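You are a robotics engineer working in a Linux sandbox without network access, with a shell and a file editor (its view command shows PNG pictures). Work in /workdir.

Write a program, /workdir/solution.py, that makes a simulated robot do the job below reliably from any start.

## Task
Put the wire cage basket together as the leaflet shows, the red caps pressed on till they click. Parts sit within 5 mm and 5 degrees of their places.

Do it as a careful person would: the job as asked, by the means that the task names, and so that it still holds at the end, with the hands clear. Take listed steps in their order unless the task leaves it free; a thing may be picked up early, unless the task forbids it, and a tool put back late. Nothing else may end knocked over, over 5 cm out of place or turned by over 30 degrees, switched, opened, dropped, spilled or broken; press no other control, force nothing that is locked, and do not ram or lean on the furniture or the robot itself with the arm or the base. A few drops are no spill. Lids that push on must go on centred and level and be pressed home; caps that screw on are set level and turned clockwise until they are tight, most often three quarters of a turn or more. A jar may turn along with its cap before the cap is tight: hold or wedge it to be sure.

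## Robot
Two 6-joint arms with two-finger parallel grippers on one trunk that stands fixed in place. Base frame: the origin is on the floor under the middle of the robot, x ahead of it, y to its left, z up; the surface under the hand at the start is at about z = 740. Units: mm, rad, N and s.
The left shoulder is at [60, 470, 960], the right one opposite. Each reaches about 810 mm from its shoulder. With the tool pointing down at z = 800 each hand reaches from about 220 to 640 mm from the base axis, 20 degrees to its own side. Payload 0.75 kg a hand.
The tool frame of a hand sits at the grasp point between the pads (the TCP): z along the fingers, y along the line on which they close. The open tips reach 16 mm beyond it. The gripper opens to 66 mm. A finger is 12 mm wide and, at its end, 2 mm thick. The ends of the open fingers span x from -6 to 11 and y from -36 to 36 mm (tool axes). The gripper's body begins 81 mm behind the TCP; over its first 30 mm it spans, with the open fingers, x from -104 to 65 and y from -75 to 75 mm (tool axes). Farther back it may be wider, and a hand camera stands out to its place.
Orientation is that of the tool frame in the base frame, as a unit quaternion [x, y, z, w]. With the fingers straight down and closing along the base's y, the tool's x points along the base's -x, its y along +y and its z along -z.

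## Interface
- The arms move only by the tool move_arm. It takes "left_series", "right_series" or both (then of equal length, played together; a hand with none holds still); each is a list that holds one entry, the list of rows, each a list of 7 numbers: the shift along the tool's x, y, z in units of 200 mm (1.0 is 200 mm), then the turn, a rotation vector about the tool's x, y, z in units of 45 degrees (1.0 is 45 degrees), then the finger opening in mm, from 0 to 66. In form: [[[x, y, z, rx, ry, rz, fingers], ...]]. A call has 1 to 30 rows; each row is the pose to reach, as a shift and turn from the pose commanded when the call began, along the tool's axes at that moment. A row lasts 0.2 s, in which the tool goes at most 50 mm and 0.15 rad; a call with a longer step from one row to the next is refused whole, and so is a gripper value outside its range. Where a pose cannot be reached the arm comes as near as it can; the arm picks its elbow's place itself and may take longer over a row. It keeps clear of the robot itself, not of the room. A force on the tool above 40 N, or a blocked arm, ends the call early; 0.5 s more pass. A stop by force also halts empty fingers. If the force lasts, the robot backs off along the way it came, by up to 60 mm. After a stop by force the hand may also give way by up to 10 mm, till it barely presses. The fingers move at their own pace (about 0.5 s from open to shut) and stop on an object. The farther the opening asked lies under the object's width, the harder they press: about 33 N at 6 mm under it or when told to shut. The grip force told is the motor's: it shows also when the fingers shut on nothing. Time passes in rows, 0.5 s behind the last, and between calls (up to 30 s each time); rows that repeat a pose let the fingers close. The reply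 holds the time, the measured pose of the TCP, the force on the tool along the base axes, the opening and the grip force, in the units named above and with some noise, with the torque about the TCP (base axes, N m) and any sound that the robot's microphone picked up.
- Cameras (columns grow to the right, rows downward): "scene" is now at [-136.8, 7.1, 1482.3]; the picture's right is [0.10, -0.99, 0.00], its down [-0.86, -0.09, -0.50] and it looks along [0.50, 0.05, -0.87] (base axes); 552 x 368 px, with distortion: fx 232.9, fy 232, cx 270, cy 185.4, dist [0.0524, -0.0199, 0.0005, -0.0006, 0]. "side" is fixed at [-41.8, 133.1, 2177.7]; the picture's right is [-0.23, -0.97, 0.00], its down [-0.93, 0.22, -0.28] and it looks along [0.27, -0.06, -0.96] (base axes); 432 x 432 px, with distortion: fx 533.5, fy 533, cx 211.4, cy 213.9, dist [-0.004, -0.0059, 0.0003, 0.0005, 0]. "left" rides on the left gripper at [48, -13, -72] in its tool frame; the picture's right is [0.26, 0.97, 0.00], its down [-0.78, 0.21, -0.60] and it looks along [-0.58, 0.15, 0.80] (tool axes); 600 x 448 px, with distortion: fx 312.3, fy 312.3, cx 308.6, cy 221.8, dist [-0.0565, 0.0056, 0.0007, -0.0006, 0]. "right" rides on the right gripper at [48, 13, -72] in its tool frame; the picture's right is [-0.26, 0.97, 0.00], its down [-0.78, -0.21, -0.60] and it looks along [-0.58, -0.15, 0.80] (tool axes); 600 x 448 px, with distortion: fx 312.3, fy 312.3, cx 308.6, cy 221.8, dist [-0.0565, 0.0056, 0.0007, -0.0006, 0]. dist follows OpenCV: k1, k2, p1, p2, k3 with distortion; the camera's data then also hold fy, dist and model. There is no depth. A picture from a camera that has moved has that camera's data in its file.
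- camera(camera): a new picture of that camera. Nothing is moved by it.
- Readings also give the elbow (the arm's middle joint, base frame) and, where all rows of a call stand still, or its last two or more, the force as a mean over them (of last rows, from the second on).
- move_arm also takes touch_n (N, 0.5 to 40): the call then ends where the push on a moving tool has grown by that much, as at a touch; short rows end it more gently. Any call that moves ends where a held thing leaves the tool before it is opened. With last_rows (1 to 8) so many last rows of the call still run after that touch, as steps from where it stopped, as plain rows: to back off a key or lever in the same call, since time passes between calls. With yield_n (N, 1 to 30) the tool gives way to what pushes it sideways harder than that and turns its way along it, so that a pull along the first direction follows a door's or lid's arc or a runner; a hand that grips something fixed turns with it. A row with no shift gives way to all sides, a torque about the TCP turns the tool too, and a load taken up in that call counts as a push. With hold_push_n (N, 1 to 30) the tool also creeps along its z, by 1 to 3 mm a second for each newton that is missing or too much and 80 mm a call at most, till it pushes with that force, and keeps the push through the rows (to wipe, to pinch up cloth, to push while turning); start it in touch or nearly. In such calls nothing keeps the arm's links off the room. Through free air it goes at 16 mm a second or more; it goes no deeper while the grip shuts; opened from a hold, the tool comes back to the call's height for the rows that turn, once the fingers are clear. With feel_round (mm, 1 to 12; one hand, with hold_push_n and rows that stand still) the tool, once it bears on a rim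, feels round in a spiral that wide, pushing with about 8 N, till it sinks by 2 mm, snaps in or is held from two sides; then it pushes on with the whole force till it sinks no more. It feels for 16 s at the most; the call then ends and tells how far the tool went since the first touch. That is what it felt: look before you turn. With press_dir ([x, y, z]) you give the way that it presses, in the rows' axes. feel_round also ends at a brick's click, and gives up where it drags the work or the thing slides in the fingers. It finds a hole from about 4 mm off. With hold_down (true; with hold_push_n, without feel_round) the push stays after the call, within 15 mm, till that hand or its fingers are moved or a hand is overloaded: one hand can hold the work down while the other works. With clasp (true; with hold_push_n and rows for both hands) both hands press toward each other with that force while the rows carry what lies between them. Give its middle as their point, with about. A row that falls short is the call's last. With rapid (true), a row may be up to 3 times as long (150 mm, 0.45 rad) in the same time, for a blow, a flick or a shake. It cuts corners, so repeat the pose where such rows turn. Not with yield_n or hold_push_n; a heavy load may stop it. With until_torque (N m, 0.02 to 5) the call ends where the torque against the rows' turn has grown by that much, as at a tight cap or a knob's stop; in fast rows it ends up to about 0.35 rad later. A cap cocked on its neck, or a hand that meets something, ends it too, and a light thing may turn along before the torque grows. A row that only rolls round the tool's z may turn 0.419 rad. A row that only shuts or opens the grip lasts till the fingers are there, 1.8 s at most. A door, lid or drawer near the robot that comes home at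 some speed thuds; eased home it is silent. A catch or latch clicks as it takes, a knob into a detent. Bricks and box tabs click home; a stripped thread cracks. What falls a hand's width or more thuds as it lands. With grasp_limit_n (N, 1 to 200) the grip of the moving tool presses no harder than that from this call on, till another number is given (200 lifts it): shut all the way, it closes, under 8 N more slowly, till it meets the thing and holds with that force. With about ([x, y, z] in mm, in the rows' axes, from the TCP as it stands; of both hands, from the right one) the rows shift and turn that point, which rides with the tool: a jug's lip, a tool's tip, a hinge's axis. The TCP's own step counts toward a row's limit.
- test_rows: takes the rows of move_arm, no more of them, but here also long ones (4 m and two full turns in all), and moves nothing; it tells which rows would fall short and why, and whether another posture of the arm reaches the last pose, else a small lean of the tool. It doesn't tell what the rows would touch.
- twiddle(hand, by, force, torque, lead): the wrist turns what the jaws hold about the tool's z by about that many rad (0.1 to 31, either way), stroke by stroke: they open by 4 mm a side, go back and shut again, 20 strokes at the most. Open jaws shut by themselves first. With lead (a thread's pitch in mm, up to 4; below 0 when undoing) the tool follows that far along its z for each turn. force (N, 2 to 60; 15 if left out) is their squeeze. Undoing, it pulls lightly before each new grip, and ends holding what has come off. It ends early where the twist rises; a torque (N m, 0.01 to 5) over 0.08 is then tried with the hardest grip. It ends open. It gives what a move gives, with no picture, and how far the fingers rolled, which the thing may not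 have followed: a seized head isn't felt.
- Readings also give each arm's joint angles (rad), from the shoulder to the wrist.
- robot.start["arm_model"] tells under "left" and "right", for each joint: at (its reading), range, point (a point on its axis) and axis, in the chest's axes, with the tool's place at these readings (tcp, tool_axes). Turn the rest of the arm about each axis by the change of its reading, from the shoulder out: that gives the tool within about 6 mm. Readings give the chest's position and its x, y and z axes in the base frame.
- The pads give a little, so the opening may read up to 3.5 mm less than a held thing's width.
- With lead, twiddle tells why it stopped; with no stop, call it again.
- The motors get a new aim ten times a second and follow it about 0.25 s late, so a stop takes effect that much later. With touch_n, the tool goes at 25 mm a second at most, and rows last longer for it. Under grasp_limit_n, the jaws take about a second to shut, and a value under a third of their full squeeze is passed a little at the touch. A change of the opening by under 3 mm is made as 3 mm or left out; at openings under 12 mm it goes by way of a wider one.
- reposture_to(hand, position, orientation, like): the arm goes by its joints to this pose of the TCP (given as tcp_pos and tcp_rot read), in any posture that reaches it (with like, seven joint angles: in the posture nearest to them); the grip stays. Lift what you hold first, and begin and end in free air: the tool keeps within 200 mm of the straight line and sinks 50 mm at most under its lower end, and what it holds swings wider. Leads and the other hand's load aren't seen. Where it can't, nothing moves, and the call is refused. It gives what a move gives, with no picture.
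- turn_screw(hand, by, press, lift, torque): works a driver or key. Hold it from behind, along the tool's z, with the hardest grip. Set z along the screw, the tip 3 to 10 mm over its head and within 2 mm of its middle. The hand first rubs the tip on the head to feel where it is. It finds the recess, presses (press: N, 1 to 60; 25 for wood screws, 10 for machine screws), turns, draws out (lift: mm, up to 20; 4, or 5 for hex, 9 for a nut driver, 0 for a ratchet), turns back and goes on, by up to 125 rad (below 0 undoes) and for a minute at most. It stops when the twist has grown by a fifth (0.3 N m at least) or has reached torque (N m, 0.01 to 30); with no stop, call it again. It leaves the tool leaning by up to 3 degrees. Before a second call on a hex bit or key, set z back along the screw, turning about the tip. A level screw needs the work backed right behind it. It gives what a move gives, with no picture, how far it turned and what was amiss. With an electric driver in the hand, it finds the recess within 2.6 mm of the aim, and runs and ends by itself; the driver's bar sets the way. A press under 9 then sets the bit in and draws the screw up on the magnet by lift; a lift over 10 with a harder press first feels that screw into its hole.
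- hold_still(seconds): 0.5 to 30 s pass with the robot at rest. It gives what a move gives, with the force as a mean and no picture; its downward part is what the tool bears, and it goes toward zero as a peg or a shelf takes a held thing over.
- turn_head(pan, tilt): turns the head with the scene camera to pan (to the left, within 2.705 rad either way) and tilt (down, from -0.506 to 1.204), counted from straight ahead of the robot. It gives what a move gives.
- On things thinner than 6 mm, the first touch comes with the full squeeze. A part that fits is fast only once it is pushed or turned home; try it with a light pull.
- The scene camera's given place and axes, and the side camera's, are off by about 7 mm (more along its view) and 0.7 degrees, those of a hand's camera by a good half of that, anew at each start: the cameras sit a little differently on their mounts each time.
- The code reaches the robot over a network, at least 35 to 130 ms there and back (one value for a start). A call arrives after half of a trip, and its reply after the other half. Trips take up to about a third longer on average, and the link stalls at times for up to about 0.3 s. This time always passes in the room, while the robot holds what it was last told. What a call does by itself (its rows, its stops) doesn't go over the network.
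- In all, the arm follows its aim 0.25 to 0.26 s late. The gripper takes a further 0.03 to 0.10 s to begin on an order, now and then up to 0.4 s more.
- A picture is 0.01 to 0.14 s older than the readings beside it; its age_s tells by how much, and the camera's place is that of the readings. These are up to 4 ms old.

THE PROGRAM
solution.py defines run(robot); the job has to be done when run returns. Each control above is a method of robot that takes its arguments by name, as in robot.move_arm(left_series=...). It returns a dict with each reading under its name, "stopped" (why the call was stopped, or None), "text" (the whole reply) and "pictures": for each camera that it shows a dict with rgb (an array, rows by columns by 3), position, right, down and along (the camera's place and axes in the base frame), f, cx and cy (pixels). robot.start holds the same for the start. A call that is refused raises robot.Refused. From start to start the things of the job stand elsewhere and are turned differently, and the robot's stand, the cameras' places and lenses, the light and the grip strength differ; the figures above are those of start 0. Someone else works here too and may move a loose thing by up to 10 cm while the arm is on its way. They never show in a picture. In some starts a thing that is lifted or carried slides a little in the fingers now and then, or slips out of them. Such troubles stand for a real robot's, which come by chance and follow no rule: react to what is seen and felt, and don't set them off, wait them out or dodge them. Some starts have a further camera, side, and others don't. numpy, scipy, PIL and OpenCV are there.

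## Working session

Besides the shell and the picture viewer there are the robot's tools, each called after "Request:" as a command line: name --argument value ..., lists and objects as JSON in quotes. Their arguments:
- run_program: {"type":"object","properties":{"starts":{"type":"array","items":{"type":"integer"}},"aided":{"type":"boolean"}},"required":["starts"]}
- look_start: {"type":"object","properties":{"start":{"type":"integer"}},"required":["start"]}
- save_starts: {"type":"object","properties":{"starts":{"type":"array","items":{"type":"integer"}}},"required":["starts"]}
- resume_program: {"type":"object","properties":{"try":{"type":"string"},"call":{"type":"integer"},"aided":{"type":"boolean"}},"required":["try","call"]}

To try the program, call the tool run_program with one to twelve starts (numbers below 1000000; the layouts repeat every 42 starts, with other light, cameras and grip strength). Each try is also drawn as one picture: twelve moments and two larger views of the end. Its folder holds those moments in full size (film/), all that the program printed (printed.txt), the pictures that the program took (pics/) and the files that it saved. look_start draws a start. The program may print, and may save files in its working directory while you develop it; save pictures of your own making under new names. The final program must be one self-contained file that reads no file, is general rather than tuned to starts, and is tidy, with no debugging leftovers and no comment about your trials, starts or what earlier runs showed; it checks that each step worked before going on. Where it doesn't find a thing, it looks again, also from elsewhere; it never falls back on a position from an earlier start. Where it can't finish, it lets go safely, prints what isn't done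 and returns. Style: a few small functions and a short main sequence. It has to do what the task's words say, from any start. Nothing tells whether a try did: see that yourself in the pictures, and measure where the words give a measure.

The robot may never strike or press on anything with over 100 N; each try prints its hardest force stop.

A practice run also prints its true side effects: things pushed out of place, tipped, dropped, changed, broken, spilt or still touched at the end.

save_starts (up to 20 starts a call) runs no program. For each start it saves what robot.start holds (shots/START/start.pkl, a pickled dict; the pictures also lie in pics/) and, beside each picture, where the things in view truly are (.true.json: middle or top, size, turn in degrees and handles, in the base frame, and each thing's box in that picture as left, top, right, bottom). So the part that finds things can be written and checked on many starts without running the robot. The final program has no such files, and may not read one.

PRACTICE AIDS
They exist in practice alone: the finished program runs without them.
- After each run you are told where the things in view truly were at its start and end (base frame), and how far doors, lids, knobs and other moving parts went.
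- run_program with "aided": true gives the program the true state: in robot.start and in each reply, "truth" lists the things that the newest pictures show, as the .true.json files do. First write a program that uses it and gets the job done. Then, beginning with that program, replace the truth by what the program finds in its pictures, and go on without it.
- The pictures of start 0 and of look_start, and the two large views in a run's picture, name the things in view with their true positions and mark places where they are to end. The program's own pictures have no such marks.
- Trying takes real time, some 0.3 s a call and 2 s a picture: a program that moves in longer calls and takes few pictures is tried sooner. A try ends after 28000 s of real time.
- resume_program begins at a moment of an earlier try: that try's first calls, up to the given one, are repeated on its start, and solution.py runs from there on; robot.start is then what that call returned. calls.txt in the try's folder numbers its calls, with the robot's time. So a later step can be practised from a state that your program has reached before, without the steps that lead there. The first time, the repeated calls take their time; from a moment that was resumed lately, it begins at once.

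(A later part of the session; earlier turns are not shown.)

```bash
cd /workdir/dev; cat src/00_head.py src/10_kin.py src/20_shape.py src/30_view.py src/40_filter.py
```

```text
"""Puts the wire cage basket together: posts, divider, short panels, long panels, caps."""
import collections
import contextlib
import functools
import itertools

import cv2
import numpy as np
from scipy.ndimage import maximum_filter, maximum_filter1d
from scipy.sparse.csgraph import dijkstra
from scipy.spatial import ConvexHull, KDTree
from scipy.spatial.transform import Rotation

TABLE = 740.0
DEG = np.pi / 180


# ---------------------------------------------------------------- poses (4 x 4 matrices, mm and rad)

def shift(x=0.0, y=0.0, z=0.0):
    pose = np.eye(4)
    pose[:3, 3] = x, y, z
    return pose


def turn(axis, angle):
    i, j = {'x': (1, 2), 'y': (2, 0), 'z': (0, 1)}[axis]
    pose = np.eye(4) + np.zeros(np.shape(angle) + (1, 1))
    pose[..., i, i] = pose[..., j, j] = np.cos(angle)
    pose[..., j, i], pose[..., i, j] = np.sin(angle), -np.sin(angle)
    return pose


def make_pose(axes, place):
    pose = shift(*place)
    pose[:3, :3] = axes
    return pose


def inverse(pose):
    return make_pose(pose[:3, :3].T, -pose[:3, 3] @ pose[:3, :3])


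def from_step(step):
    return make_pose(cv2.Rodrigues(np.array(step[3:], float))[0], step[:3])


def to_step(pose):
    return np.r_[pose[:3, 3], Rotation.from_matrix(pose[:3, :3]).as_rotvec()]


def apply(pose, points):
    return np.asarray(points) @ pose[:3, :3].T + pose[:3, 3]


def unit(vectors):
    return vectors / (np.linalg.norm(vectors, axis=-1, keepdims=True) + 1e-12)


def twists(pose):
    """The base-frame motions (v, w) that go with shifts along and turns about a pose's own axes."""
    axes = pose[:3, :3]
    return np.block([[axes, np.cross(pose[:3, 3], axes.T).T], [np.zeros((3, 3)), axes]])


# ---------------------------------------------------------------- arm kinematics

UPPER_ARM, FOREARM, HAND = np.hypot(300, 60), 300.0, 199.8
CRANK = np.arctan2(60, 300)
JOINT_AXES = 'zyyzyz'


def joint_frames(shoulder, q):
    """The frames of the six joints, and last the tool's."""
    frames, pose = [], shift(*shoulder)
    for axis, angle, length in zip(JOINT_AXES, q + [0, CRANK, -CRANK, 0, 0, 0], (0, UPPER_ARM, FOREARM, 0, 0, HAND)):
        frames.append(pose @ turn(axis, angle))
        pose = frames[-1] @ shift(z=length)
    return frames + [pose]


def joints_for(tools):
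    """The joint angles that reach tool poses from the shoulder, elbow up; out of reach, those of the stretched arm."""
    x, y, z = np.moveaxis(tools[..., :3, 3] - HAND * tools[..., :3, 2], -1, 0)
    bend = np.arccos(np.clip((x * x + y * y + z * z - UPPER_ARM ** 2 - FOREARM ** 2) / (2 * UPPER_ARM * FOREARM), -1, 1))
    heading = np.arctan2(y, x)
    lean = np.arctan2(np.hypot(x, y), z) - np.arctan2(FOREARM * np.sin(bend), UPPER_ARM + FOREARM * np.cos(bend))
    rest = np.moveaxis(turn('y', -lean - bend) @ turn('z', -heading) @ tools, (-2, -1), (0, 1))
    return np.stack([heading, lean - CRANK, bend + CRANK, np.arctan2(rest[1, 2], rest[0, 2]),
                     np.arccos(np.clip(rest[2, 2], -1, 1)), np.arctan2(rest[2, 1], -rest[2, 0])], -1)


def joint_twists(frames, point):
    """How a point that rides with the tool shifts, and how the tool turns, per radian of each joint."""
    axes = np.array([frame[:3, 'xyz'.index(axis)] for frame, axis in zip(frames, JOINT_AXES)])
    return np.c_[np.cross(axes, point - np.array(frames)[:6, :3, 3]), axes].T


def miss(pose, goal, point):
    """The shift of a point that rides with a pose, and the turn, that bring the pose to a goal."""
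    motion = goal @ inverse(pose)
    return np.r_[apply(motion, point) - point, to_step(motion)[3:]]


# ---------------------------------------------------------------- shapes

ANY, BLACK, DARKER, LIGHTER, RED, WIRE = range(6)   # how the inside of an outline differs from its background


def rectangle(x0, x1, y0, y1, z):
    return np.array([[x0, y0, z], [x1, y0, z], [x1, y1, z], [x0, y1, z]], float)


def circle(radius, z, corners=24):
    angles = np.arange(corners) * 2 * np.pi / corners
    return np.c_[radius * np.cos(angles), radius * np.sin(angles), np.full(corners, z)]


class Shape:
    """Edges to look for and convex solids that hide what lies behind them, in a thing's own frame.

    An edge is a row: its two ends, a vector across each face that meets there, its tone and its radius.
    """

    def __init__(self):
        self.edges, self.solids = np.zeros((0, 14)), []

    def _add(self, a, b, across, other_across, tone, radius=0.0):
        self.edges = np.r_[self.edges, np.c_[a, b, across, other_across, np.tile([tone, radius], (len(a), 1))]]

    def solid(self, *rings, tone=ANY):
        corners = np.concatenate(rings)
        middle = corners.mean(0)
        planes = np.unique(ConvexHull(corners).equations.round(5), axis=0)
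        self.solids.append((planes, middle, np.linalg.norm(corners - middle, axis=1).max()))
        if tone is None:
            return self
        mids = [(ring + np.roll(ring, -1, 0)) / 2 for ring in rings]
        mids = [2 * mids[0].mean(0) - mids[0], *mids, 2 * mids[-1].mean(0) - mids[-1]]
        for k, ring in enumerate(rings):
            self._add(ring, np.roll(ring, -1, 0), mids[k] - mids[k + 1], mids[k + 2] - mids[k + 1], tone)
        for low, high in zip(rings, rings[1:]):
            mid = (low + high) / 2
            self._add(low, high, np.roll(mid, 1, 0) - mid, np.roll(mid, -1, 0) - mid, tone)
        return self

    def box(self, x0, x1, y0, y1, z0, z1, tone=ANY):
        return self.solid(rectangle(x0, x1, y0, y1, z0), rectangle(x0, x1, y0, y1, z1), tone=tone)

    def patch(self, ring, tone):
        across = 2 * ring.mean(0) - ring - np.roll(ring, -1, 0)
        self._add(ring, np.roll(ring, -1, 0), across, across, tone)

    @property
    def sharp(self):
        return np.sum(unit(self.edges[:, 6:9]) * unit(self.edges[:, 9:12]), axis=1) > -0.9

    def marks(self, spacing=28):
        """Points along the sharp edges, and the edges' directions there, as columns of four numbers."""
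        pairs = [(np.r_[point, 1], np.r_[unit(b - a), 0]) for a, b in self.edges[self.sharp, :6].reshape(-1, 2, 3)
                 for point in np.linspace(a, b, 2 * int(np.ceil(np.linalg.norm(b - a) / spacing)) + 1)[1::2]]
        return np.float32(pairs).transpose(1, 2, 0)

    def wire(self, a, b, radius, to_next):
        self._add([a], [b], [to_next], [to_next], WIRE, radius)

# ---------------------------------------------------------------- pictures

def sample(image, pixels):
    return cv2.remap(image, np.float32(pixels), None, cv2.INTER_LINEAR, borderMode=cv2.BORDER_REPLICATE)


class View:
    """One picture with its lens."""

    def __init__(self, picture):
        self.image = cv2.GaussianBlur(picture['rgb'].astype(np.float32), (0, 0), 0.7)
        self.size = np.array(self.image.shape[1::-1])
        self.focal = np.array([picture['f'], picture.get('fy', picture['f'])])
        self.centre = np.array([picture['cx'], picture['cy']])
        self.dist = picture.get('dist', np.zeros(5))
        axes = np.array([picture['right'], picture['down'], picture['along']]).T
        self.told = make_pose(Rotation.from_matrix(axes).as_matrix(), picture['position'])
        self.dark = 0.38 * np.percentile(self.image[::4, ::4], 85)
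        self.grain = max(0.4, np.median(np.abs(np.diff(self.image.mean(2), axis=1))))

    def project(self, points):
        """Pixels of points given in the camera's frame."""
        x, y = np.moveaxis(points[..., :2] / np.maximum(points[..., 2:], 1), -1, 0)
        k1, k2, p1, p2, k3 = self.dist
        r2 = np.minimum(x * x + y * y, 3)
        scale = 1 + r2 * (k1 + r2 * (k2 + r2 * k3)) + 2 * p1 * y + 2 * p2 * x
        return np.stack([x * scale + p2 * r2, y * scale + p1 * r2], -1) * self.focal + self.centre

    def shows(self, pixels, margin=4):
        return np.all((pixels > margin) & (pixels < self.size - 1 - margin), axis=-1)

    def colours(self, pixels):
        return sample(self.image, pixels)


def edge_samples(view, shape, pose):
    """Points along the edges that a shape may show, given its pose in the camera's frame."""
    a, b = apply(pose, shape.edges[:, :3]), apply(pose, shape.edges[:, 3:6])
    for near, far in ((a, b), (b, a)):
        cut = (near[:, 2] < 15) & (far[:, 2] > 15)
        near[cut] += (far - near)[cut] * (15 - near[cut, 2:]) / (far - near)[cut, 2:]
    length = np.linalg.norm(view.project(a) - view.project(b), axis=1) * (a[:, 2] > 14)
    count = np.ceil(np.minimum(length, 2000) / 7).astype(int)
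    edge = np.repeat(np.arange(len(a)), count)
    share = (np.arange(len(edge)) - np.repeat(np.cumsum(count) - count, count) + 0.5) / count[edge]
    share = share * a[edge, 2] / (share * a[edge, 2] + (1 - share) * b[edge, 2])
    point = a[edge] + share[:, None] * (b - a)[edge]
    pixel = view.project(point)
    normal = unit(view.project(point + 0.1 * unit(b - a)[edge]) - pixel)[:, ::-1] * [-1, 1]
    first, second = (np.sum((view.project(point + shape.edges[edge, k:k + 3] @ pose[:3, :3].T / 100) - pixel)
                            * normal, axis=1) * 100 for k in (6, 9))
    normal *= np.where(first + second > 0, -1, 1)[:, None]
    tone, radius = shape.edges[edge, 12:].T
    outline = (first * second >= 0) | (np.minimum(abs(first), abs(second)) < 0.3)
    sharp, half_width = shape.sharp[edge], radius * view.focal[0] / point[:, 2]
    clear = np.where(outline, np.maximum(abs(first), abs(second)) > 2.5 * sharp,
                     sharp & (np.minimum(abs(first), abs(second)) > 3))
    keep = np.where(tone == WIRE, (half_width > 0.6) & (abs(first) > 2 * half_width + 5), clear) & view.shows(pixel)
    return select(dict(edge=edge, share=share, point=point, pixel=pixel, normal=normal, half_width=half_width,
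                       tone=np.where(outline, tone, ANY), red=tone == RED, weight=np.minimum(1, length[edge] / 7)), keep)


def contrast_due(view, samples):
    """Which samples should show: wires and dark things get lost against a dark background."""
    sides = samples['pixel'][:, None] + (samples['half_width'][:, None, None] + 3) * samples['normal'][:, None] * [[-1], [1]]
    light = np.sum(view.colours(sides).mean(2) > view.dark, axis=1)
    return np.isin(samples['tone'], (ANY, RED)) | (light > (samples['tone'] == WIRE))


def overlap(samples):
    """For each sample, how many would be drawn to the same spot of an edge in the picture."""
    pixel, normal, weight = samples['pixel'], samples['normal'], samples['weight']
    pairs = KDTree(pixel).query_pairs(3.7, output_type='ndarray')
    a, b = np.r_[pairs, pairs[:, ::-1]].T
    same = (abs(np.sum((pixel[a] - pixel[b]) * normal[a], 1)) < 2) & (abs(np.sum(normal[a] * normal[b], 1)) > 0.98)
    return np.maximum(1, weight + np.bincount(a, same * weight[b], len(weight)))


def select(samples, keep):
    return {key: values[keep] for key, values in samples.items()}


def free_share(points, shape, pose, grow):
    """The share of the way from the camera to each point (camera frame) that is free of a shape's solids."""
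    result = np.ones(len(points))
    eye, rays = inverse(pose)[:3, 3], points @ pose[:3, :3]
    directions = unit(rays)
    for planes, middle, radius in shape.solids:
        offset = middle - eye
        near = np.flatnonzero(offset @ offset - np.maximum(directions @ offset, 0) ** 2 < (radius + 2 * abs(grow)) ** 2)
        if len(near):
            rate = rays[near] @ planes[:, :3].T + 1e-9
            meet = -(planes[:, :3] @ eye + planes[:, 3] - grow) / rate
            enter, leave = np.where(rate < 0, meet, 0).max(1), np.where(rate > 0, meet, 1).min(1)
            result[near] = np.minimum(result[near], np.where(enter < leave, enter, 1))
    return result


def hidden(points, shape, pose, grow=-0.15):
    return free_share(points, shape, pose, grow) < 1


def edge_response(view, samples, reach):
    """How much the picture looks like each sample's edge, pixel by pixel along the sample's normal."""
    half = np.clip(samples['half_width'], 1.2, 14)
    pad = int(half.max()) + 2
    steps = np.arange(-reach - pad, reach + pad + 1)
    line = samples['pixel'][:, None] + steps[:, None] * samples['normal'][:, None]
    along = samples['normal'][:, None, ::-1] * [-1, 1]
    colours = sum(view.colours(line + k * along) for k in (-2.4, -0.8, 0.8, 2.4)) / 4
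    slope, red_inside = np.gradient(colours, axis=1), np.roll(7.4 - 10 * colours[..., 1] / (colours[..., 0] + 1), 3, axis=1)
    grey, tone = slope.mean(2), samples['tone'][:, None]
    columns = np.arange(len(steps), dtype=np.float32)
    rows = np.repeat(np.arange(len(grey), dtype=np.float32)[:, None], len(steps), 1)
    rise, fall = (cv2.remap(np.maximum(side * grey, 0), (columns + side * half[:, None]).astype(np.float32), rows,
                            cv2.INTER_CUBIC).clip(0) for side in (1, -1))
    response = np.select([tone == BLACK, tone == DARKER, tone == LIGHTER, tone == RED, tone == WIRE],
                         [grey / 2, grey * 1.5, -grey * 1.5, slope @ np.float32([-0.9, 0.6, 0.6]), np.sqrt(rise * fall) / 1.5],
                         np.hypot(grey, 0.3 * (slope[..., 0] - slope[..., 2])))
    response[samples['red']] *= red_inside[samples['red']].clip(0, 1)
    return response[:, pad:-pad] / view.grain


def nearest_edges(response):
    """For each pixel along each normal: the offset of the nearest clear edge, and how sure that edge is."""
    left, right = np.roll(response, 1, 1), np.roll(response, -1, 1)
    peak = (response > left) & (response >= right) & (response > np.maximum(2, 0.35 * maximum_filter1d(response, 9)))
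    peak[:, [0, -1]] = False
    columns, last = np.arange(response.shape[1]), response.shape[1] - 1
    before = np.maximum.accumulate(np.where(peak, columns, -999), axis=1)
    after = np.minimum.accumulate(np.where(peak, columns, 999)[:, ::-1], axis=1)[:, ::-1]
    nearest = np.where(columns - before <= after - columns, before, after).clip(0, last)
    offset = columns - last / 2 + 0.5 * (right - left) / np.where(peak, 2 * response - left - right, 1e9)
    sure = peak * response ** 2 / (response ** 2 + 12)
    return np.take_along_axis(offset, nearest, 1), np.take_along_axis(sure, nearest, 1)


# ---------------------------------------------------------------- what is known, and how well

class Belief:
    """A Kalman filter over small corrections to every pose in the room, the arms' and cameras' included."""

    def __init__(self):
        self.mean, self.cov, self.surprise = np.zeros(0), np.zeros((0, 0)), 0.0
        self.random = np.random.default_rng(0)

    def add(self, spread):
        slots = np.arange(len(spread)) + len(self.mean)
        self.mean, self.cov = np.pad(self.mean, (0, len(spread))), np.pad(self.cov, (0, len(spread)))
        self.fade(slots, 0, spread)
        return slots

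    def fade(self, slots, keep, spread):
        """Keeps only a share of what is known about some corrections, and adds new doubt."""
        self.mean[slots] *= keep
        self.cov[:, slots] *= keep
        self.cov[slots] *= np.reshape(keep, (-1, 1))
        self.cov[slots, slots] += np.square(spread)

    def tie(self, slots, rate):
        """Starts some corrections anew from nought, as following the others at a rate."""
        self.mean[slots] = 0
        self.cov[slots] = rate @ self.cov
        self.cov[:, slots] = self.cov @ rate.T

    def root(self):
        values, vectors = np.linalg.eigh(self.cov)
        return vectors * np.sqrt(values.clip(0))

    def visible(self, view, camera, things, screens):
        """The edge samples that a camera should see, with the pixels that each moves per unit of each correction."""
        eye, eye_motion = camera.locate()
        batches, placed = [], []
        for number, thing in enumerate(things):
            pose, motion = thing.locate()
            pose = inverse(eye) @ pose
            shape = thing.kind.shape_from(np.linalg.norm(pose[:3, 3]) / view.focal[0])
            batch = edge_samples(view, shape, pose)
            point, normal = batch['point'], batch['normal']
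            pull = np.c_[normal, -np.sum(normal * point[:, :2], 1) / point[:, 2]] * view.focal[0] / point[:, 2:]
            batch['rate'] = np.c_[pull, np.cross(point, pull)] @ (twists(inverse(eye)) @ (motion - eye_motion))
            batch['thing'] = np.full(len(point), number)
            batches.append(batch)
            placed.append((shape, pose, -0.15))
        samples = {key: np.concatenate([batch[key] for batch in batches]) for key in batches[0]}
        placed += [(shape, inverse(eye) @ pose, grow) for shape, pose, grow in screens]
        samples = select(samples, ~np.any([hidden(samples['point'], *entry) for entry in placed], axis=0))
        group, shared = samples['thing'] * 1000 + samples['edge'], overlap(samples)
        crowd, weight = np.bincount(group)[group], samples['weight'] / shared
        noise2 = 0.4 ** 2 + (70 / samples['point'][:, 2]) ** 2
        return dict(samples, weight=weight, noise2=noise2, trust=weight / shared / noise2 / (1 + crowd / 3),
                    vote=weight / np.sqrt(1 + crowd / 8))

    def observe(self, view, camera, things, screens):
        """Fits the things' edges to a picture. Gives, for each thing, its samples in view and the share that fit."""
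        root, prior = self.root(), self.mean.copy()
        place = np.zeros(len(prior))
        for scatter in (1.3, 0.25, 0):
            samples = self.visible(view, camera, things, screens)
            if len(samples['edge']) < 8:
                self.mean = prior
                return {thing: (0, 0.0) for thing in things}
            rate = samples['rate'] @ root
            doubt = np.linalg.norm(rate, axis=1).max() * scatter
            edges = nearest_edges(edge_response(view, samples, int(min(5 + 2.5 * doubt, 90))))
            place, fit = self._match(samples, rate, edges, place, scatter, int(np.clip(50 * (doubt - 1), 1, 1500)))
            self.mean = prior + root @ place
        self.cov, self.surprise = narrowed(root, rate, fit * samples['trust']), place @ place
        self.last = samples, edges, fit, place @ place  # DEV
        seen = np.bincount(samples['thing'], samples['weight'] * np.maximum(fit, contrast_due(view, samples)), len(things))
        found = np.bincount(samples['thing'], samples['weight'] * fit, len(things))
        return {thing: (seen[k], found[k] / max(seen[k], 1)) for k, thing in enumerate(things)}

    def _match(self, samples, rate, edges, start, scatter, count):
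        """Draws many guesses to the picture's nearest edges and keeps the one that fits best."""
        values, basis = np.linalg.eigh(rate.T @ (rate * samples['trust'][:, None]))
        basis = basis[:, values >= min(0.02, values[-1])][:, -20 * (count > 1):]
        gain, origin, size = rate @ basis, start @ basis, basis.shape[1]
        products = (gain[:, None] * gain[:, :, None]).reshape(len(gain), -1)
        guesses = origin + scatter * self.random.normal(size=(count, size))
        guesses[0] = origin
        offset, sure = edges
        reach = offset.shape[1] // 2
        for width in (6, 5, 4, 3, 2, 1.5, 1, 0.8, 0.8)[0 if count > 1 else 5:]:
            moved = (guesses - origin) @ gain.T
            at = np.arange(len(gain)), np.rint(moved + reach).astype(int).clip(0, 2 * reach)
            fit = sure[at] * np.exp(-0.5 * (offset[at] - moved) ** 2 / (width ** 2 + samples['noise2']))
            best = np.argsort(0.5 * np.sum(guesses ** 2, 1) - fit @ samples['vote'])[:count if width > 4 else len(fit) // 3 + 2]
            fit, aims, weight = fit[best], offset[at][best] + gain @ origin, fit[best] * samples['trust']
            guesses = np.linalg.solve(np.eye(size) + (weight @ products).reshape(-1, size, size),
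                                      (weight * aims @ gain)[..., None])[..., 0]
        return start + basis @ (guesses[0] - origin), fit[0]


def narrowed(root, rate, weight):
    """The covariance that is left after some measurements."""
    return root @ np.linalg.solve(np.eye(len(root)) + rate.T @ (rate * weight[:, None]), root.T)


def doubt_of(mm, degrees):
    return np.r_[np.broadcast_to(mm, 3), np.broadcast_to(degrees, 3) * DEG]


class Frame:
    """A pose on a parent frame (or in the room), with a correction that the belief keeps."""

    def __init__(self, belief, parent, local, doubt, kind=None):
        self.belief, self.parent, self.local, self.kind = belief, parent, local, kind
        self.slots = belief.add(doubt)

    @property
    def pose(self):
        return (self.parent.pose if self.parent else np.eye(4)) @ self.on_parent

    @property
    def on_parent(self):
        return self.local @ from_step(self.belief.mean[self.slots])

    def locate(self):
        """The pose, and its motion per unit of each of the belief's corrections."""
        pose, motion = self.parent.locate() if self.parent else (np.eye(4), np.zeros((6, len(self.belief.mean))))
        pose = pose @ self.on_parent
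        motion[:, self.slots] += twists(pose)
        return pose, motion

    def put(self, parent, local, doubt, motion=None):
        """Sets the pose anew. Besides its own doubt it may have that of a motion."""
        self.parent, self.local = parent, local
        self.belief.mean[self.slots] = 0
        self.belief.tie(self.slots, twists(inverse(self.pose)) @ (0 * self.belief.cov[:6] if motion is None else motion))
        self.loosen(doubt)

    def move(self, motion, doubt):
        """Moves on from the present pose, which stays as doubtful as it was."""
        own = self.locate()[1] - (self.parent.locate()[1] if self.parent else 0)
        self.put(self.parent, self.on_parent @ motion, doubt, own)

    def rides_on(self, frame):
        return self is frame or isinstance(self.parent, Frame) and self.parent.rides_on(frame)

    def loosen(self, doubt):
        self.belief.fade(self.slots, 1, doubt)
```

```bash
cd /workdir/dev; cat src/50_arm.py src/65_find.py src/68_route.py; cat h2.py
```

```text
# ---------------------------------------------------------------- the arms

OPEN = 66.0
PLAY = 0.08 * DEG
PARKED = np.array([0, -0.4, 1.6, 0, 0.5, 0])
JOINT_LIMITS = np.array([(-1.7, 1.7), (-1.2, 1.21), (0.3, 2.85), (-2.8, 2.8), (0.2, 2.15), (-3.0, 3.0)]).T
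SAG = np.array([0, 4.4, 2.9, 9, 4.4, 0]) * 1e-5           # a joint rests so far beyond its command, per mm of the hand's lever,
FRICTION = np.array([2.2, 5.5, 6.5, 2, 2.1, 1.5]) * 1e-3  # and so far short of it in the way it last went,
DRAG = np.array([0, 0.44, 0, 0, 0, 0])                    # plus this share of its sag
STIFFNESS = np.array([190, 255, 190, 64, 51, 13]) * 1e3             # N mm a radian
LINK_BULK = [(1, (-85, 35, -45, 45, 0, UPPER_ARM + 25)), (2, (-28, 28, -40, 40, -20, FOREARM))]
LINK_POINTS = [(link, box_points(box, 45)) for link, box in LINK_BULK]
ARM_SCREENS = [(link, Shape().box(*box, tone=None)) for link, box in LINK_BULK + [(6, box) for box in HAND_BULK]]


class Trouble(Exception):
    """A step did not go as planned."""


class Arm:
    """One arm: where it truly is, given its readings, and how to bring it somewhere."""

    def __init__(self, room, side):
        start = room.robot.start
        self.room, self.side, self.belief = room, side, room.belief
        self.shoulder = np.add(start['arm_model'][side]['point'][1], np.round(start['chest position']))
        self.mirror = np.array([-1, 1, 1, -1, 1, -1]) if side == 'left' else 1
        self.base = Frame(self.belief, None, shift(*self.shoulder), doubt_of(4, 0.22))
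        self.offsets = self.belief.add(np.array([0.7, 0.7, 0.7, 1.6, 1.6, 3]) * DEG)
        self.play = self.belief.add(np.full(6, PLAY))
        self.q, self.bias, self.opening, self.span, self.load = PARKED, 0.0, OPEN, 0.0, None
        self.take(start)
        self.aim, self.in_step = self.command_for(self.q), False
        self.lens = View(start['pictures'][side])
        self.camera = Frame(self.belief, self, inverse(self.told(self.q)) @ self.lens.told, doubt_of((3.5, 3.5, 6), 0.4))
        self.pads = Frame(self.belief, self, PAD, doubt_of(0, 0))

    def told(self, q):
        return joint_frames(self.shoulder, q)[-1]

    def take(self, reply):
        q = (np.delete(reply[self.side + '_joint angles'], 2) + 0.0008) * self.mirror
        self.read(q, make_pose(Rotation.from_quat(reply[self.side + '_tcp_rot']).as_matrix(), reply[self.side + '_tcp_pos']))
        self.width = reply[self.side + '_grip_width']

    def read(self, q, tool, spread=0.0006):
        """Refines coarse joint angles by the reading of the tool's pose."""
        frames, scale = joint_frames(self.shoulder, q), spread / doubt_of(0.15, 0.05)
        rate = joint_twists(frames, tool[:3, 3]) * scale[:, None]
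        q = q + np.linalg.solve(np.eye(6) + rate.T @ rate, rate.T @ (miss(frames[-1], tool, tool[:3, 3]) * scale))
        keep = np.exp(-abs(q - self.q) / 0.15)
        self.belief.fade(self.play, keep, PLAY * np.sqrt(1 - keep ** 2))
        self.q = q

    @property
    def errors(self):
        return self.belief.mean[self.offsets] + self.belief.mean[self.play]

    def frames(self, q):
        """The true frames of the joints and the tool at given readings."""
        return self.base.pose @ np.array(joint_frames((0, 0, 0), q + self.errors))

    def joints_to(self, pose):
        """The readings at which the tool truly has a pose."""
        return joints_for(inverse(self.base.pose) @ pose) - self.errors

    @property
    def pose(self):
        return self.frames(self.q)[-1]

    @property
    def grasp(self):
        """The tool's pose in the frame of its load."""
        return inverse(self.load.pose) @ self.pose

    @property
    def lean(self):
        """By how many degrees the tool may lean from where it should be."""
        return 2.5 if self.load and self.load.kind is CAP else 0.7

    @property
    def holds(self):
        """Whether the fingers are as far apart as the thing that they last closed on is wide."""
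        return max(self.span - 5, 1) < self.width < self.span + 3

    def locate(self):
        frames, motion = self.frames(self.q), self.base.locate()[1]
        motion[:, self.offsets] = motion[:, self.play] = joint_twists(frames, 0)
        return frames[-1], motion

    def points(self, q, riding):
        """Points on the arm's links, and some that ride with the tool, at given readings."""
        frames = self.frames(q)
        return np.concatenate([apply(frames[link], points) for link, points in LINK_POINTS + [(6, riding)]])

    def bulk(self, q=None):
        frames = self.frames(self.q if q is None else q)
        return [(frames[link], boxes) for link, boxes in LINK_BULK + [(6, hand_bulk(self.width))]]

    def screens(self, own_camera):
        frames = self.frames(self.q)
        body = [] if own_camera else [(shape, frames[link], 3) for link, shape in ARM_SCREENS]
        return body + [(finger_shape(round(self.width)), frames[6], 1 if own_camera else 2.5)]

    def command_for(self, q, way=0.0):
        """The command under which the joints come to rest at given readings, each having gone some way (-1 to 1)."""
        frames = joint_frames(self.shoulder, q)
        sag = -SAG * joint_twists(frames, apply(frames[-1], (0, 0, -70 if self.load else -150)))[2]
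        return q - sag - self.bias + (FRICTION + DRAG * abs(sag)) * way

    def halt(self, reason):
        """Notes that the arm is not where it was told to go."""
        self.aim, self.in_step = self.command_for(self.q), False
        raise Trouble(f'the {self.side} arm was stopped: {reason}')

    def went(self, aim, reply):
        self.aim = aim
        self.room.take(reply)
        if reply['stopped'] or 'out of reach' in reply['text']:
            self.halt(reply['stopped'] or 'out of reach')

    def reposture(self, q):
        """Goes to joint angles outright; after that the commanded pose, which rows count from, is known."""
        tool = self.told(q)
        self.went(q, self.room.robot.reposture_to(
            hand=self.side, position=tool[:3, 3].tolist(), like=np.insert(q * self.mirror, 2, 0).tolist(),
            orientation=Rotation.from_matrix(tool[:3, :3]).as_quat().tolist()))
        self.in_step = True

    def get_in_step(self):
        """After a stop, makes the commanded pose known again."""
        if not self.in_step:
            with contextlib.suppress(self.room.robot.Refused):
                self.reposture(self.aim)

    def send(self, aims, opening=None):
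        """Commands a series of joint angles, one a row."""
        self.opening = float(self.opening if opening is None else opening)
        for first in range(0, len(aims), 30):
            start, chunk = inverse(self.told(self.aim)), aims[first:first + 30]
            rows = [(to_step(start @ self.told(q)) / doubt_of(200, 45)).tolist() + [self.opening] for q in chunk]
            self.went(chunk[-1], self.room.robot.move_arm(**{self.side + '_series': [rows]}))

    def rows_along(self, corners, pace):
        """Joint angles, row by row, from the present command through some corners; slow at both ends."""
        if np.any(corners[-1] < JOINT_LIMITS[0] - 0.05) or np.any(corners[-1] > JOINT_LIMITS[1] + 0.02):
            raise Trouble(f'out of the {self.side} arm\'s reach')
        fine = np.concatenate([np.linspace(a, b, 12) for a, b in zip([self.aim, *corners], corners)])
        tools = [self.told(q) for q in fine]
        steps = [np.linalg.norm(to_step(inverse(a) @ b).reshape(2, 3), axis=1) / (42, 0.125) for a, b in zip(tools, tools[1:])]
        time = np.r_[0, np.cumsum(np.maximum(np.max(steps, axis=1), abs(np.diff(fine, axis=0)).max(1) / 0.25))] / pace
        speed = np.r_[0.5, np.ones(max(0, int(np.ceil(time[-1] - 1.4)))), 0.6, 0.3] if time[-1] > 0.5 else np.ones(1)
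        return list(np.array([np.interp(np.cumsum(speed) / speed.sum() * time[-1], time, angle) for angle in fine.T]).T)

    def follow(self, corners, opening=None, pace=1.0, rest=1):
        """Goes through some joint angles, allowing for sag and friction."""
        self.bias, ways = 0.0, np.tanh(np.diff([self.q, *corners], axis=0) / 0.008)
        rows = self.rows_along([self.command_for(self.q, 0.7 * ways[0]), *map(self.command_for, corners, ways)], pace)
        self.send(rows + rows[-1:] * rest, opening)

    def glide(self, pose, opening=None, pace=0.4):
        """Goes straight to a true pose."""
        here = self.pose
        step = to_step(inverse(here) @ pose)
        shares = np.linspace(0, 1, int(np.linalg.norm(step[:3]) / 20) + 2)[1:]
        self.follow([self.joints_to(here @ from_step(share * step)) for share in shares], opening, pace)

    def nudge(self, pose, point):
        """One short step to a true pose, most exact at a point. The stickiest joints stay still where they can."""
        frames, slack = self.frames(self.q), doubt_of((0.2, 0.2, 1.2), (self.lean, self.lean, 0.2))
        rate, wanted = joint_twists(frames, point) / slack[:, None], miss(frames[-1], pose, point) / slack
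        step = self.joints_to(pose) - self.q
        for moving in ([1, 1, 0, 1, 1, 1], [1, 0, 0, 1, 1, 1]):
            fewer = np.linalg.lstsq(rate * moving, wanted, rcond=1e-4)[0] * moving
            if np.linalg.norm(rate @ fewer - wanted) < 1:
                step = fewer
        goal, way = self.q + step, np.tanh(step / 0.001)
        rows = self.rows_along([self.command_for(self.q, 0.7 * way), self.command_for(goal, way)], 0.3)
        self.send(rows + rows[-1:])
        self.bias = np.clip(self.bias + 0.5 * (self.q - goal) * (step != 0), -0.02, 0.02)

    def press(self, q, force, point, sway=0.0):
        """Bears down at a point, from given joint angles; with sway, the point is led round a spiral that wide."""
        rate = joint_twists(self.frames(q), point)
        give = -rate[2] * force / STIFFNESS
        aim = self.command_for(q, np.tanh(give / 0.002)) + give
        rows = self.rows_along([aim], 0.2)
        if sway:
            angles = np.linspace(0, 6 * np.pi, 22)[1:]
            spiral = sway * np.sqrt(angles / angles[-1]) * [np.cos(angles), np.sin(angles)]
            rows += list(aim + (np.linalg.pinv(rate[:2] * [1, 0, 0, 1, 1, 0]) @ spiral).T)
        self.send(rows + [aim] * 2)

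    def grip(self, opening):
        self.send([self.aim] * 2, opening)


# ---------------------------------------------------------------- finding things by their colours

CELL = 5.0
FLOOR_PLAN = np.stack(np.meshgrid(np.arange(160, 1000, CELL), np.arange(-700, 700, CELL), [TABLE]), -1)[:, :, 0]
# For each kind, patches that stand out from what is round them: colour, middle, length, width and rim.
PATCHES = {DECK: [('black', (0, 0, 22), 300, 225, 24)],
           STAND: [('wood', (0, 0, 14), 130, 130, 20)],
           RACK: [('wood', (0, 0, 10), 254, 290, 20), ('yellow', (0, -130, 93), 52, 22, 16)],
           LEAFLET: [('black', (151, 32, 61), 88, 90, 16), ('black', (-151, 95, 169), 66, 56, 20)],
           CAP: [('red', (0, 0, 11), 33, 33, 12)]}


def colour_maps(view, eye):
    """For each colour, how much each pixel has it. The table counts as white."""
    pixels = view.project(apply(inverse(eye), FLOOR_PLAN[70:-70, 44:108]))
    table = view.colours(pixels)[view.shows(pixels)]
    bright = table[np.argsort(table.sum(1))[len(table) // 2:]]
    red, green, blue = np.moveaxis(view.image / np.median(bright, axis=0) + 0.02, -1, 0)
    warm, reddish = np.log(green / blue), np.log(red / green)
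    maps = dict(black=(0.5 - red) / 0.12, wood=np.minimum(warm - 0.1, reddish - 0.08) / 0.1,
                yellow=np.minimum(warm - 0.6, green - 0.4) / 0.15, red=(reddish - 1.5 * warm.clip(0) - 0.25) / 0.2)
    return {name: np.float32(values.clip(0, 1)) for name, values in maps.items()}


def front_edge(view, eye):
    """How far ahead the table begins."""
    strip = FLOOR_PLAN[70:-70, :62]
    grey = view.colours(view.project(apply(inverse(eye), strip))).mean(2)
    return strip[0, np.median(np.gradient(grey, axis=1), axis=0).argmax(), 0]


def search(view, eye, kind, screens=()):
    """The pose on the table at which a picture looks most like a kind of thing, and how much, up to 1."""
    maps, layers = colour_maps(view, eye), []
    for colour, middle, *_ in PATCHES[kind]:
        points = apply(inverse(eye), FLOOR_PLAN + [0, 0, middle[2]])
        layer = cv2.remap(maps[colour], np.float32(view.project(points)), None, cv2.INTER_LINEAR)
        for shape, pose, grow in screens:
            layer[layer > 0] *= ~hidden(points[layer > 0], shape, inverse(eye) @ pose, grow)
        layers.append(layer)
    reach = int(max(np.hypot(*np.abs(middle[:2]) + np.array(size) / 2 + rim) for _, middle, *size, rim in PATCHES[kind]) / CELL)
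    around = np.moveaxis(np.mgrid[-reach:reach + 1, -reach:reach + 1][::-1], 0, -1) * CELL
    best = 0, None
    for yaw in np.arange(0, 360 / len(kind.twins), 3) * DEG:
        score = 1
        for layer, (_, middle, *size, rim) in zip(layers, PATCHES[kind]):
            outside = np.max(abs(around @ turn('z', yaw)[:2, :2] - middle[:2]) - np.array(size) / 2, axis=-1)
            core, whole = (np.clip((edge - outside) / CELL + 0.5, 0, 1) for edge in (0, rim))
            kernel = core / core.sum() - 2 * (whole - core) / np.sum(whole - core)
            score *= cv2.filter2D(layer, -1, kernel, borderType=cv2.BORDER_REPLICATE).clip(0) ** (1 / len(layers))
        if score.max() > best[0]:
            best = score.max(), shift(*FLOOR_PLAN.reshape(-1, 3)[score.argmax()]) @ turn('z', yaw)
    return best


# ---------------------------------------------------------------- routes

SWEEP = np.array([600, 600, 500, 240, 280, 140])   # about how far each joint moves the hand, mm a radian
RISE = np.array([0, -1, 0.3, 0, 0.4, 0])


def ways_out(arm, q):
    """Postures above and behind a given one."""
    tool = arm.frames(q)[-1]
    poses = [shift(z=up) @ tool @ shift(z=-back) for up, back in ((30, 0), (80, 0), (160, 0), (0, 50), (50, 50), (120, 110))]
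    return [*arm.joints_to(np.array(poses)), *(q + np.outer((0.15, 0.35, 0.6), RISE))]


def righted(arm, q):
    """A posture like a given one, but with the load upright."""
    tool = arm.frames(q)[-1]
    up = (tool @ inverse(arm.grasp))[:3, :3] @ arm.load.kind.up_at(arm.grasp)
    swing = Rotation.from_rotvec(unit(np.cross(up, (0, 0, 1))) * np.arccos(up[2].clip(-1, 1))).as_matrix()
    return arm.joints_to(make_pose(swing @ tool[:3, :3], tool[:3, 3]))


def route_gauge(room, arm, opening):
    """A function that tells how clear a posture is: for the arm and its load, and for a load that slides or falls."""
    riding, load = hand_points(opening), arm.load
    obstacles = room.obstacles([load], room.other(arm).bulk())
    if not load:
        return lambda q: [obstacles.clearance(arm.points(q, riding)), 99]
    held, up = inverse(arm.grasp), load.kind.up_at(arm.grasp)
    riding = np.r_[riding, apply(held, load.kind.points)]
    pits = [(np.eye(4), (-900, room.front + 10, -900, 900, 0, 2000))]
    pits += [(deck.pose, (-115, 115, -75, 75, 0, 900)) for deck in room.all(DECK) if load.kind is CAP]
    hazards, droop = room.obstacles([load], pits), min(60, 1.2 * np.hypot(*(arm.grasp @ PAD)[:2, 3]))

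    def gauge(q):
        pose = shift(z=-droop) @ arm.frames(q)[-1] @ held
        upright = 50 - np.arccos(np.clip(pose[2, :3] @ up, -1, 1)) / DEG * (load.kind in PANELS)
        return [obstacles.clearance(arm.points(q, riding)), min(hazards.clearance(apply(pose, load.kind.points)), upright)]

    return gauge


def plan_route(arm, goal, gauge):
    """The corners of a short and clear way to some joint angles; near its ends it may be tight."""
    ends = np.array([arm.q, goal])
    vias = [via for q in (*ends, ends.mean(0)) for via in ways_out(arm, q)] + [PARKED, PARKED + 0.3 * RISE]
    if arm.load and arm.load.kind in PANELS:
        vias += [righted(arm, q + rise * RISE) for q in np.linspace(*ends, 6)[1:-1] for rise in (0.1, 0.35)]
    stops, clear = np.r_[ends, np.clip(vias, *JOINT_LIMITS)], np.array([gauge(q) for q in ends])
    length = np.linalg.norm((stops[:, None] - stops) * SWEEP, axis=2)
    cost, lacks = length + 30, {}

    def lack_at(q):
        away = np.linalg.norm((ends - q) * SWEEP, axis=1, keepdims=True)
        return (np.minimum(28, np.min(clear + away / 8, axis=0)) - 3 - gauge(q)).clip(0)

    while True:
        following, path = dijkstra(cost, indices=1, return_predecessors=True)[1], [0]
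        while path[-1] != 1:
            path.append(following[path[-1]])
        legs = list(zip(path[1:], path))
        if all(leg in lacks for leg in legs):
            break
        for leg in set(legs) - set(lacks):
            lacks[leg] = np.max([lack_at(q) for q in np.linspace(*stops[list(leg)], int(length[leg] / 20) + 2)], axis=0)
            cost[leg] += lacks[leg] ** 2 @ (10, 0) + lacks[leg] @ (20, 5)
    worst = np.max([lacks[leg] for leg in legs], axis=0)
    if arm.load and arm.load.kind in PANELS: note('  tilt', int(max(np.arccos(0.9999 * (arm.frames(q)[-1] @ inverse(arm.grasp))[2, :3] @ arm.load.kind.up_at(arm.grasp)) / DEG for leg in legs for q in np.linspace(*stops[list(leg)], 9))))  # DEV
    if worst[0] > 5: note('tight route', arm.side, worst, len(lacks))  # DEV
    if worst[0] > 20:
        raise Trouble(f'no free way for the {arm.side} arm')
    return stops[path[1:]]


def travel(room, arm, goal, opening=None):
    """Goes to some joint angles, over or round whatever is in the way."""
    route = plan_route(arm, goal, route_gauge(room, arm, max(arm.width, opening or 0)))
    arm.follow(route, opening, 0.8 if arm.load else 1.0, rest=2)
    if abs(arm.q - goal).max() > 0.06:
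        arm.halt('it is held up')


def park(room, arm):
    if abs(arm.q - PARKED).max() > 0.15:
        travel(room, arm, PARKED)
"re-run hunts offline: h2.py patch seeds [run:call ...]"
__name__='x';exec(open('/workdir/dev/h1.py').read())
HARD='018_start5:137 019_start19:391 023_start140:106 024_start160:271'.split()
REST='018_start24:110 018_start5:58 018_start6:57 019_start33:212 021_start11:202 021_start38:89 023_start148:357 018_start1:143 018_start1:273 018_start1:379 018_start1:612 018_start1:732 018_start29:165 018_start29:301 018_start29:433 018_start29:517 018_start29:681 018_start29:722'.split()
def case(c):
    run,k=c.split(':');G,found=hunts(run);g=[g for g in G if g[0][0]==int(k)][0]
    first=min([n for n in found if n>=g[0][0]]+[9999])
    S=[cv2.GaussianBlur(np.float32(cv2.imread(f)[...,::-1]),(0,0),.7) for f in sorted(glob.glob(f'/workdir/runs/{run}/pics/*_scene.png'))]
    i=int(np.argmin([abs(s-g[0][2].image).mean() for s in S]));before=S[max(i-2,5)]
    if '160' in run:
        b=g[0][2].image.copy();b[178:205,262:289]=before[178:205,262:289];b[210:245,140:205]=before[210:245,140:205];before=b
    for e in g:
        r,p=e[1],e[4]
        if hasattr(r,'before'): continue
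        H=[r.all(STAND)[0].pose@shift(36*a,40*b,8) for a,b in CORNERS] if p.kind is POST else [r.all(RACK)[0].pose@shift(0,y,12) for k,y in RACK_SLOTS if k is p.kind]
        H=[h for h in H if all(np.linalg.norm((h-t.pose)[:3,3])>15 for t in r.all(p.kind) if t is not p)]
        r.before=before,{p:h for h in H[:1]}
    return g,sum(e[0]<=first for e in g)
def draw(clues,pose,name):
    F=[]
    for c in clues:
        v=c.view;im=np.ascontiguousarray((255*(v.image[...,::-1]/255).clip(0)**.6).astype('u1'));y,x=np.nonzero(c.away.min(0)==0)
        p=v.project(np.c_[(np.c_[x,y]-v.centre)/v.focal,np.ones(len(x))]).round().astype(int).clip(0,v.size-1);im[p[:,1],p[:,0]]=(0,255,255)
        P=v.project((inverse(c.eye)@pose@c.marks[0])[:3].T)
        for p in P: cv2.circle(im,tuple(p.astype(int)),2,(0,0,255),-1)
        F.append(cv2.resize(im if len(F) else im[90:260,150:390],(400,300),interpolation=cv2.INTER_AREA))
    F+=[F[0]*0]*(8-len(F));cv2.imwrite(name,np.r_[np.concatenate(F[:4],1),np.concatenate(F[4:],1)])
if len(sys.argv)>2:
  exec(open(sys.argv[1]).read() if os.path.exists(sys.argv[1]) else sys.argv[1])
  for c in sum([globals().get(a,[a]) for a in sys.argv[3:]],[]):
    g,n=case(c);part=g[0][4];clues=[Clue(*e[1:5]) for e in g];out=[]
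    for seed in range(int(sys.argv[2])):
        rnd=np.random.default_rng(seed);pen=unlikeliness(*(g[0][1],part)[-unlikeliness.__code__.co_argcount:]);poses=np.array([shift(z=z)@part.pose for z in range(0,170,3)]);pose=part.pose
        for cl,spread in((clues[:n],250),(clues,100)):
            poses,score=best_poses(rnd,part.kind,cl,np.r_[poses,fallen_poses(rnd,part.kind,apply(pose,part.kind.middle),spread)],pen);pose=poses[0]
            out.append(err(part,pose,g).split(' gone')[0].replace(' tilt ',' '))
        out.append(f's{score*100:.0f} |')
    pickle.dump(pose,open(f'/tmp/pose_{c}.pkl','wb'));draw(clues,pose,f'/tmp/h_{c[9:]}.png');print(c[9:],part.kind.name[:5],*out,N[-1][2],flush=True)
```

```bash
cd /workdir/dev; export OMP_NUM_THREADS=1 OPENBLAS_NUM_THREADS=1; cat h3.py; cat h1.py | head -40; ls ../runs/*/noplan* | head -40; du -sh ../runs; df -h /workdir | tail -1
```

```text
"plan availability for found poses: h3.py run:call..."
import sys;A=sys.argv[1:];sys.argv=sys.argv[:1]
exec(open('/workdir/dev/h2.py').read())
def describe(g):
    p=(g@PAD)[:3,3];return f"{p[0]:.0f},{p[2]:.0f} lean {np.arccos(-g[2,2].clip(-1,1))/DEG:.0f} roll {np.arcsin(g[2,1].clip(-1,1))/DEG:.0f}"
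def why(room,part):
    obstacles=room.obstacles([part]);k=part.kind;reach=free=both=0
    for arm in room.arms:
        for g,_ in k.grasps:
            for T in part.pose@k.twins@g:
                r=np.isfinite(strain(arm.joints_to(np.array([T,shift(z=50)@T,T@shift(z=-55)])))).all();f=obstacles.clearance(apply(T,hand_points(opening_for(k,g))))>1.5
                reach+=r;free+=f;both+=r and f
    return f'reach {reach} free {free//2} both {both}'
for c in A:
    g,n=case(c);room,part=g[-1][1],g[-1][4];deck=room.all(DECK)[0]
    for a in room.arms: a.q=PARKED
    part.put(deck,inverse(deck.pose)@pickle.load(open(f'/tmp/pose_{c}.pkl','rb')),doubt_of(0,0))
    seat=[s for s in frame_seats(deck)][len(room.seated)];t=time.time()
    puts=rate_grasps(room,seat.kind,seat.pose,seat.depth+14,room.obstacles([part]));N.clear()
    try: plan_pick(room,[part],puts)
    except Trouble as e: pass
    print(c,part.kind.name,seat.kind.name,apply(part.pose,part.kind.middle),'up',part.pose[:3,2],'z',part.pose[2,:3],why(room,part),N[-1:],f'{time.time()-t:.0f}s')
"re-run hunts offline: h1.py run..."
exec(open('/workdir/dev/lib.py').read())
import re
N=[]
def note(*a): N.append(a)
def hunts(run):
    d=f'/workdir/runs/{run}';found=[int(m[1]) for l in open(d+'/log.txt') if (m:=re.match(r'\[(\d+) \d+s\] FOUND',l))]
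    F=sorted(glob.glob(d+'/clue*.pkl'));G=[]
    for f in F:
        (room,view,cam,part),truth=undump(f)
        if cam is room.head: G.append([])
        G[-1].append((int(f[-8:-4]),room,view,cam,part,truth))
    return [g for g in G if len(g)>2],found
def err(part,pose,g):
    key={'post':'corner post'}.get(k:=part.kind.name.split()[0],k);c=apply(pose,part.kind.middle)
    others=[apply(t.pose,t.kind.middle) for t in g[0][1].things if t.kind is part.kind and t is not part]
    T=[t for e in g for t in e[5] if key in t['name'] and all(np.linalg.norm(t['centre']-o)>16 for o in others)]
    if not T: return '?'
    t=min(T,key=lambda t:np.linalg.norm(t['centre']-c));return f"d{np.linalg.norm(t['centre']-c):.0f} tilt {np.arccos(pose[2,2])/DEG:.0f}/{t['tilt']} gone {np.linalg.norm((t['centre']-apply(part.pose,part.kind.middle))[:2]):.0f}"
if __name__=='__main__':
  for run in sys.argv[1:]:
    G,found=hunts(run)
    for g in G:
        part=g[0][4];rnd=np.random.default_rng(1);pen=unlikeliness(part);held=not part.parent.kind or part.parent.kind.name=='fingers'
        if not held and not hasattr(g[0][1],'before'): continue
        if held:
            for e in g: e[4].parent.kind=None
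        if held: part.parent.kind=None;pen=unlikeliness(part)
        clues=[Clue(*e[1:5]) for e in g];poses=np.array([shift(z=z)@part.pose for z in range(0,170,3)]);t=time.time()
        first=min([n for n in found if n>=g[0][0]]+[9999]);pose=part.pose
        for cl,spread in((clues[:sum(e[0]<=first for e in g)],250),(clues,100)):
            guesses=part.parent.pose@jolts(rnd,9000,20,90)@inverse(part.parent.pose)@pose if held else fallen_poses(rnd,part.kind,apply(pose,part.kind.middle),spread)
            poses=best_poses(rnd,part.kind,cl,np.r_[poses,guesses],pen)[0];pose=poses[0]
        print(run[4:],g[0][0],part.kind.name[:5],'held'*held,err(part,pose,g),*N[-1][1:],flush=True)
../runs/018_start1/noplan0748.pkl
../runs/018_start1/noplan0749.pkl
../runs/018_start1/noplan0750.pkl
../runs/018_start1/noplan0751.pkl
../runs/018_start1/noplan0752.pkl
../runs/018_start1/noplan0753.pkl
../runs/018_start1/noplan0754.pkl
../runs/018_start1/noplan0755.pkl
../runs/018_start1/noplan0792.pkl
../runs/018_start1/noplan0793.pkl
../runs/018_start1/noplan0794.pkl
../runs/018_start1/noplan0795.pkl
../runs/018_start1/noplan0796.pkl
../runs/018_start1/noplan0797.pkl
../runs/018_start1/noplan0798.pkl
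../runs/018_start1/noplan0799.pkl
../runs/018_start15/noplan0971.pkl
../runs/018_start15/noplan0972.pkl
../runs/018_start15/noplan0973.pkl
../runs/018_start15/noplan0974.pkl
../runs/018_start15/noplan0975.pkl
../runs/018_start15/noplan0976.pkl
../runs/018_start15/noplan0977.pkl
../runs/018_start15/noplan0978.pkl
../runs/018_start29/noplan0697.pkl
../runs/018_start29/noplan0698.pkl
../runs/018_start29/noplan0699.pkl
../runs/018_start29/noplan0700.pkl
../runs/018_start29/noplan0701.pkl
../runs/018_start29/noplan0702.pkl
../runs/018_start29/noplan0703.pkl
../runs/018_start29/noplan0704.pkl
../runs/018_start5/noplan0153.pkl
../runs/018_start5/noplan0154.pkl
../runs/018_start5/noplan0155.pkl
../runs/018_start5/noplan0156.pkl
../runs/018_start5/noplan0157.pkl
../runs/018_start5/noplan0158.pkl
../runs/018_start5/noplan0159.pkl
../runs/018_start5/noplan0160.pkl
23G	../runs
/dev/vda        252G   25G   57G  31% /
```

```bash
cd /workdir/dev; export OMP_NUM_THREADS=1 OPENBLAS_NUM_THREADS=1; for d in ../runs/*; do f=$(ls $d/noplan* 2>/dev/null | tail -1); [ -n "$f" ] && ls -la $f; done; ls /tmp/pose_* | tr '\n' ' '; timeout 500 python3 h3.py 023_start140:106 023_start148:357 019_start19:391 024_start160:271 018_start5:137 019_start33:212 021_start11:202 021_start38:89 2>&1 | cut -c1-260
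```

```text
-rw-r--r-- 1 agent agent 7618059 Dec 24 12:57 ../runs/018_start1/noplan0799.pkl
-rw-r--r-- 1 agent agent 7754155 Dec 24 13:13 ../runs/018_start15/noplan0978.pkl
-rw-r--r-- 1 agent agent 7844192 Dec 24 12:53 ../runs/018_start29/noplan0704.pkl
-rw-r--r-- 1 agent agent 7288760 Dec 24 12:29 ../runs/018_start5/noplan0160.pkl
-rw-r--r-- 1 agent agent 7219059 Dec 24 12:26 ../runs/018_start6/noplan0075.pkl
-rw-r--r-- 1 agent agent 7176160 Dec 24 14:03 ../runs/019_start19/noplan0424.pkl
-rw-r--r-- 1 agent agent 7251913 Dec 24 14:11 ../runs/019_start33/noplan0489.pkl
-rw-r--r-- 1 agent agent 7705514 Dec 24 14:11 ../runs/019_start38/noplan0547.pkl
-rw-r--r-- 1 agent agent 7574183 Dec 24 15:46 ../runs/020_start10/noplan0627.pkl
-rw-r--r-- 1 agent agent 7323078 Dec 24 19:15 ../runs/023_start140/noplan0138.pkl
-rw-r--r-- 1 agent agent 7119661 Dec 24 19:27 ../runs/023_start148/noplan0388.pkl
-rw-r--r-- 1 agent agent 10037684 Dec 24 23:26 ../runs/026_start171/noplan0632.pkl
-rw-r--r-- 1 agent agent 9625356 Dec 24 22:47 ../runs/026_start175/noplan0087.pkl
-rw-r--r-- 1 agent agent 9902493 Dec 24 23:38 ../runs/026_start177/noplan0813.pkl
/tmp/pose_018_start1:273.pkl /tmp/pose_018_start29:165.pkl /tmp/pose_018_start5:137.pkl /tmp/pose_018_start6:57.pkl /tmp/pose_019_start19:391.pkl /tmp/pose_023_start140:106.pkl /tmp/pose_023_start148:357.pkl /tmp/pose_024_start160:271.pkl 023_start140:106 post post [696.7 188.  786.1] up [ 0.5 -0.8 -0.3] z [ 0.4 -0.9 -0.3] reach 13 free 0 both 0 [] 0s
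023_start148:357 long panel long panel [688.1 502.3 751.7] up [ 0.9 -0.5 -0. ] z [ 0.1 -1.  -0. ] reach 30 free 7 both 0 [] 0s
019_start19:391 long panel long panel [603.7  17.3 825.9] up [-0.2 -1.   0. ] z [ 0.7 -0.7  0. ] reach 78 free 42 both 18 [('plan', 'long panel', np.float64(23.879331774413416), 'right', '49,120 lean 57 roll 48', True)] 1s
024_start160:271 divider divider [452.4 -27.1 777.8] up [ 0. -1.  0.] z [-0.  1.  0.] reach 233 free 6 both 4 [('plan', 'divider', np.float64(34.45340555418027), 'right', '-0,80 lean 90 roll -90', True)] 1s
018_start5:137 post post [457.2 173.8 787.3] up [1.  0.3 0. ] z [-1.  0.  0.] reach 110 free 84 both 59 [('plan', 'post', np.float64(6.74668050063248), 'left', '0,100 lean 90 roll 0', False)] 0s
Traceback (most recent call last):
  File "/workdir/dev/h3.py", line 17, in <module>
    part.put(deck,inverse(deck.pose)@pickle.load(open(f'/tmp/pose_{c}.pkl','rb')),doubt_of(0,0))
                                                 ~~~~^^^^^^^^^^^^^^^^^^^^^^^^^^^
FileNotFoundError: [Errno 2] No such file or directory: '/tmp/pose_019_start33:212.pkl'
```

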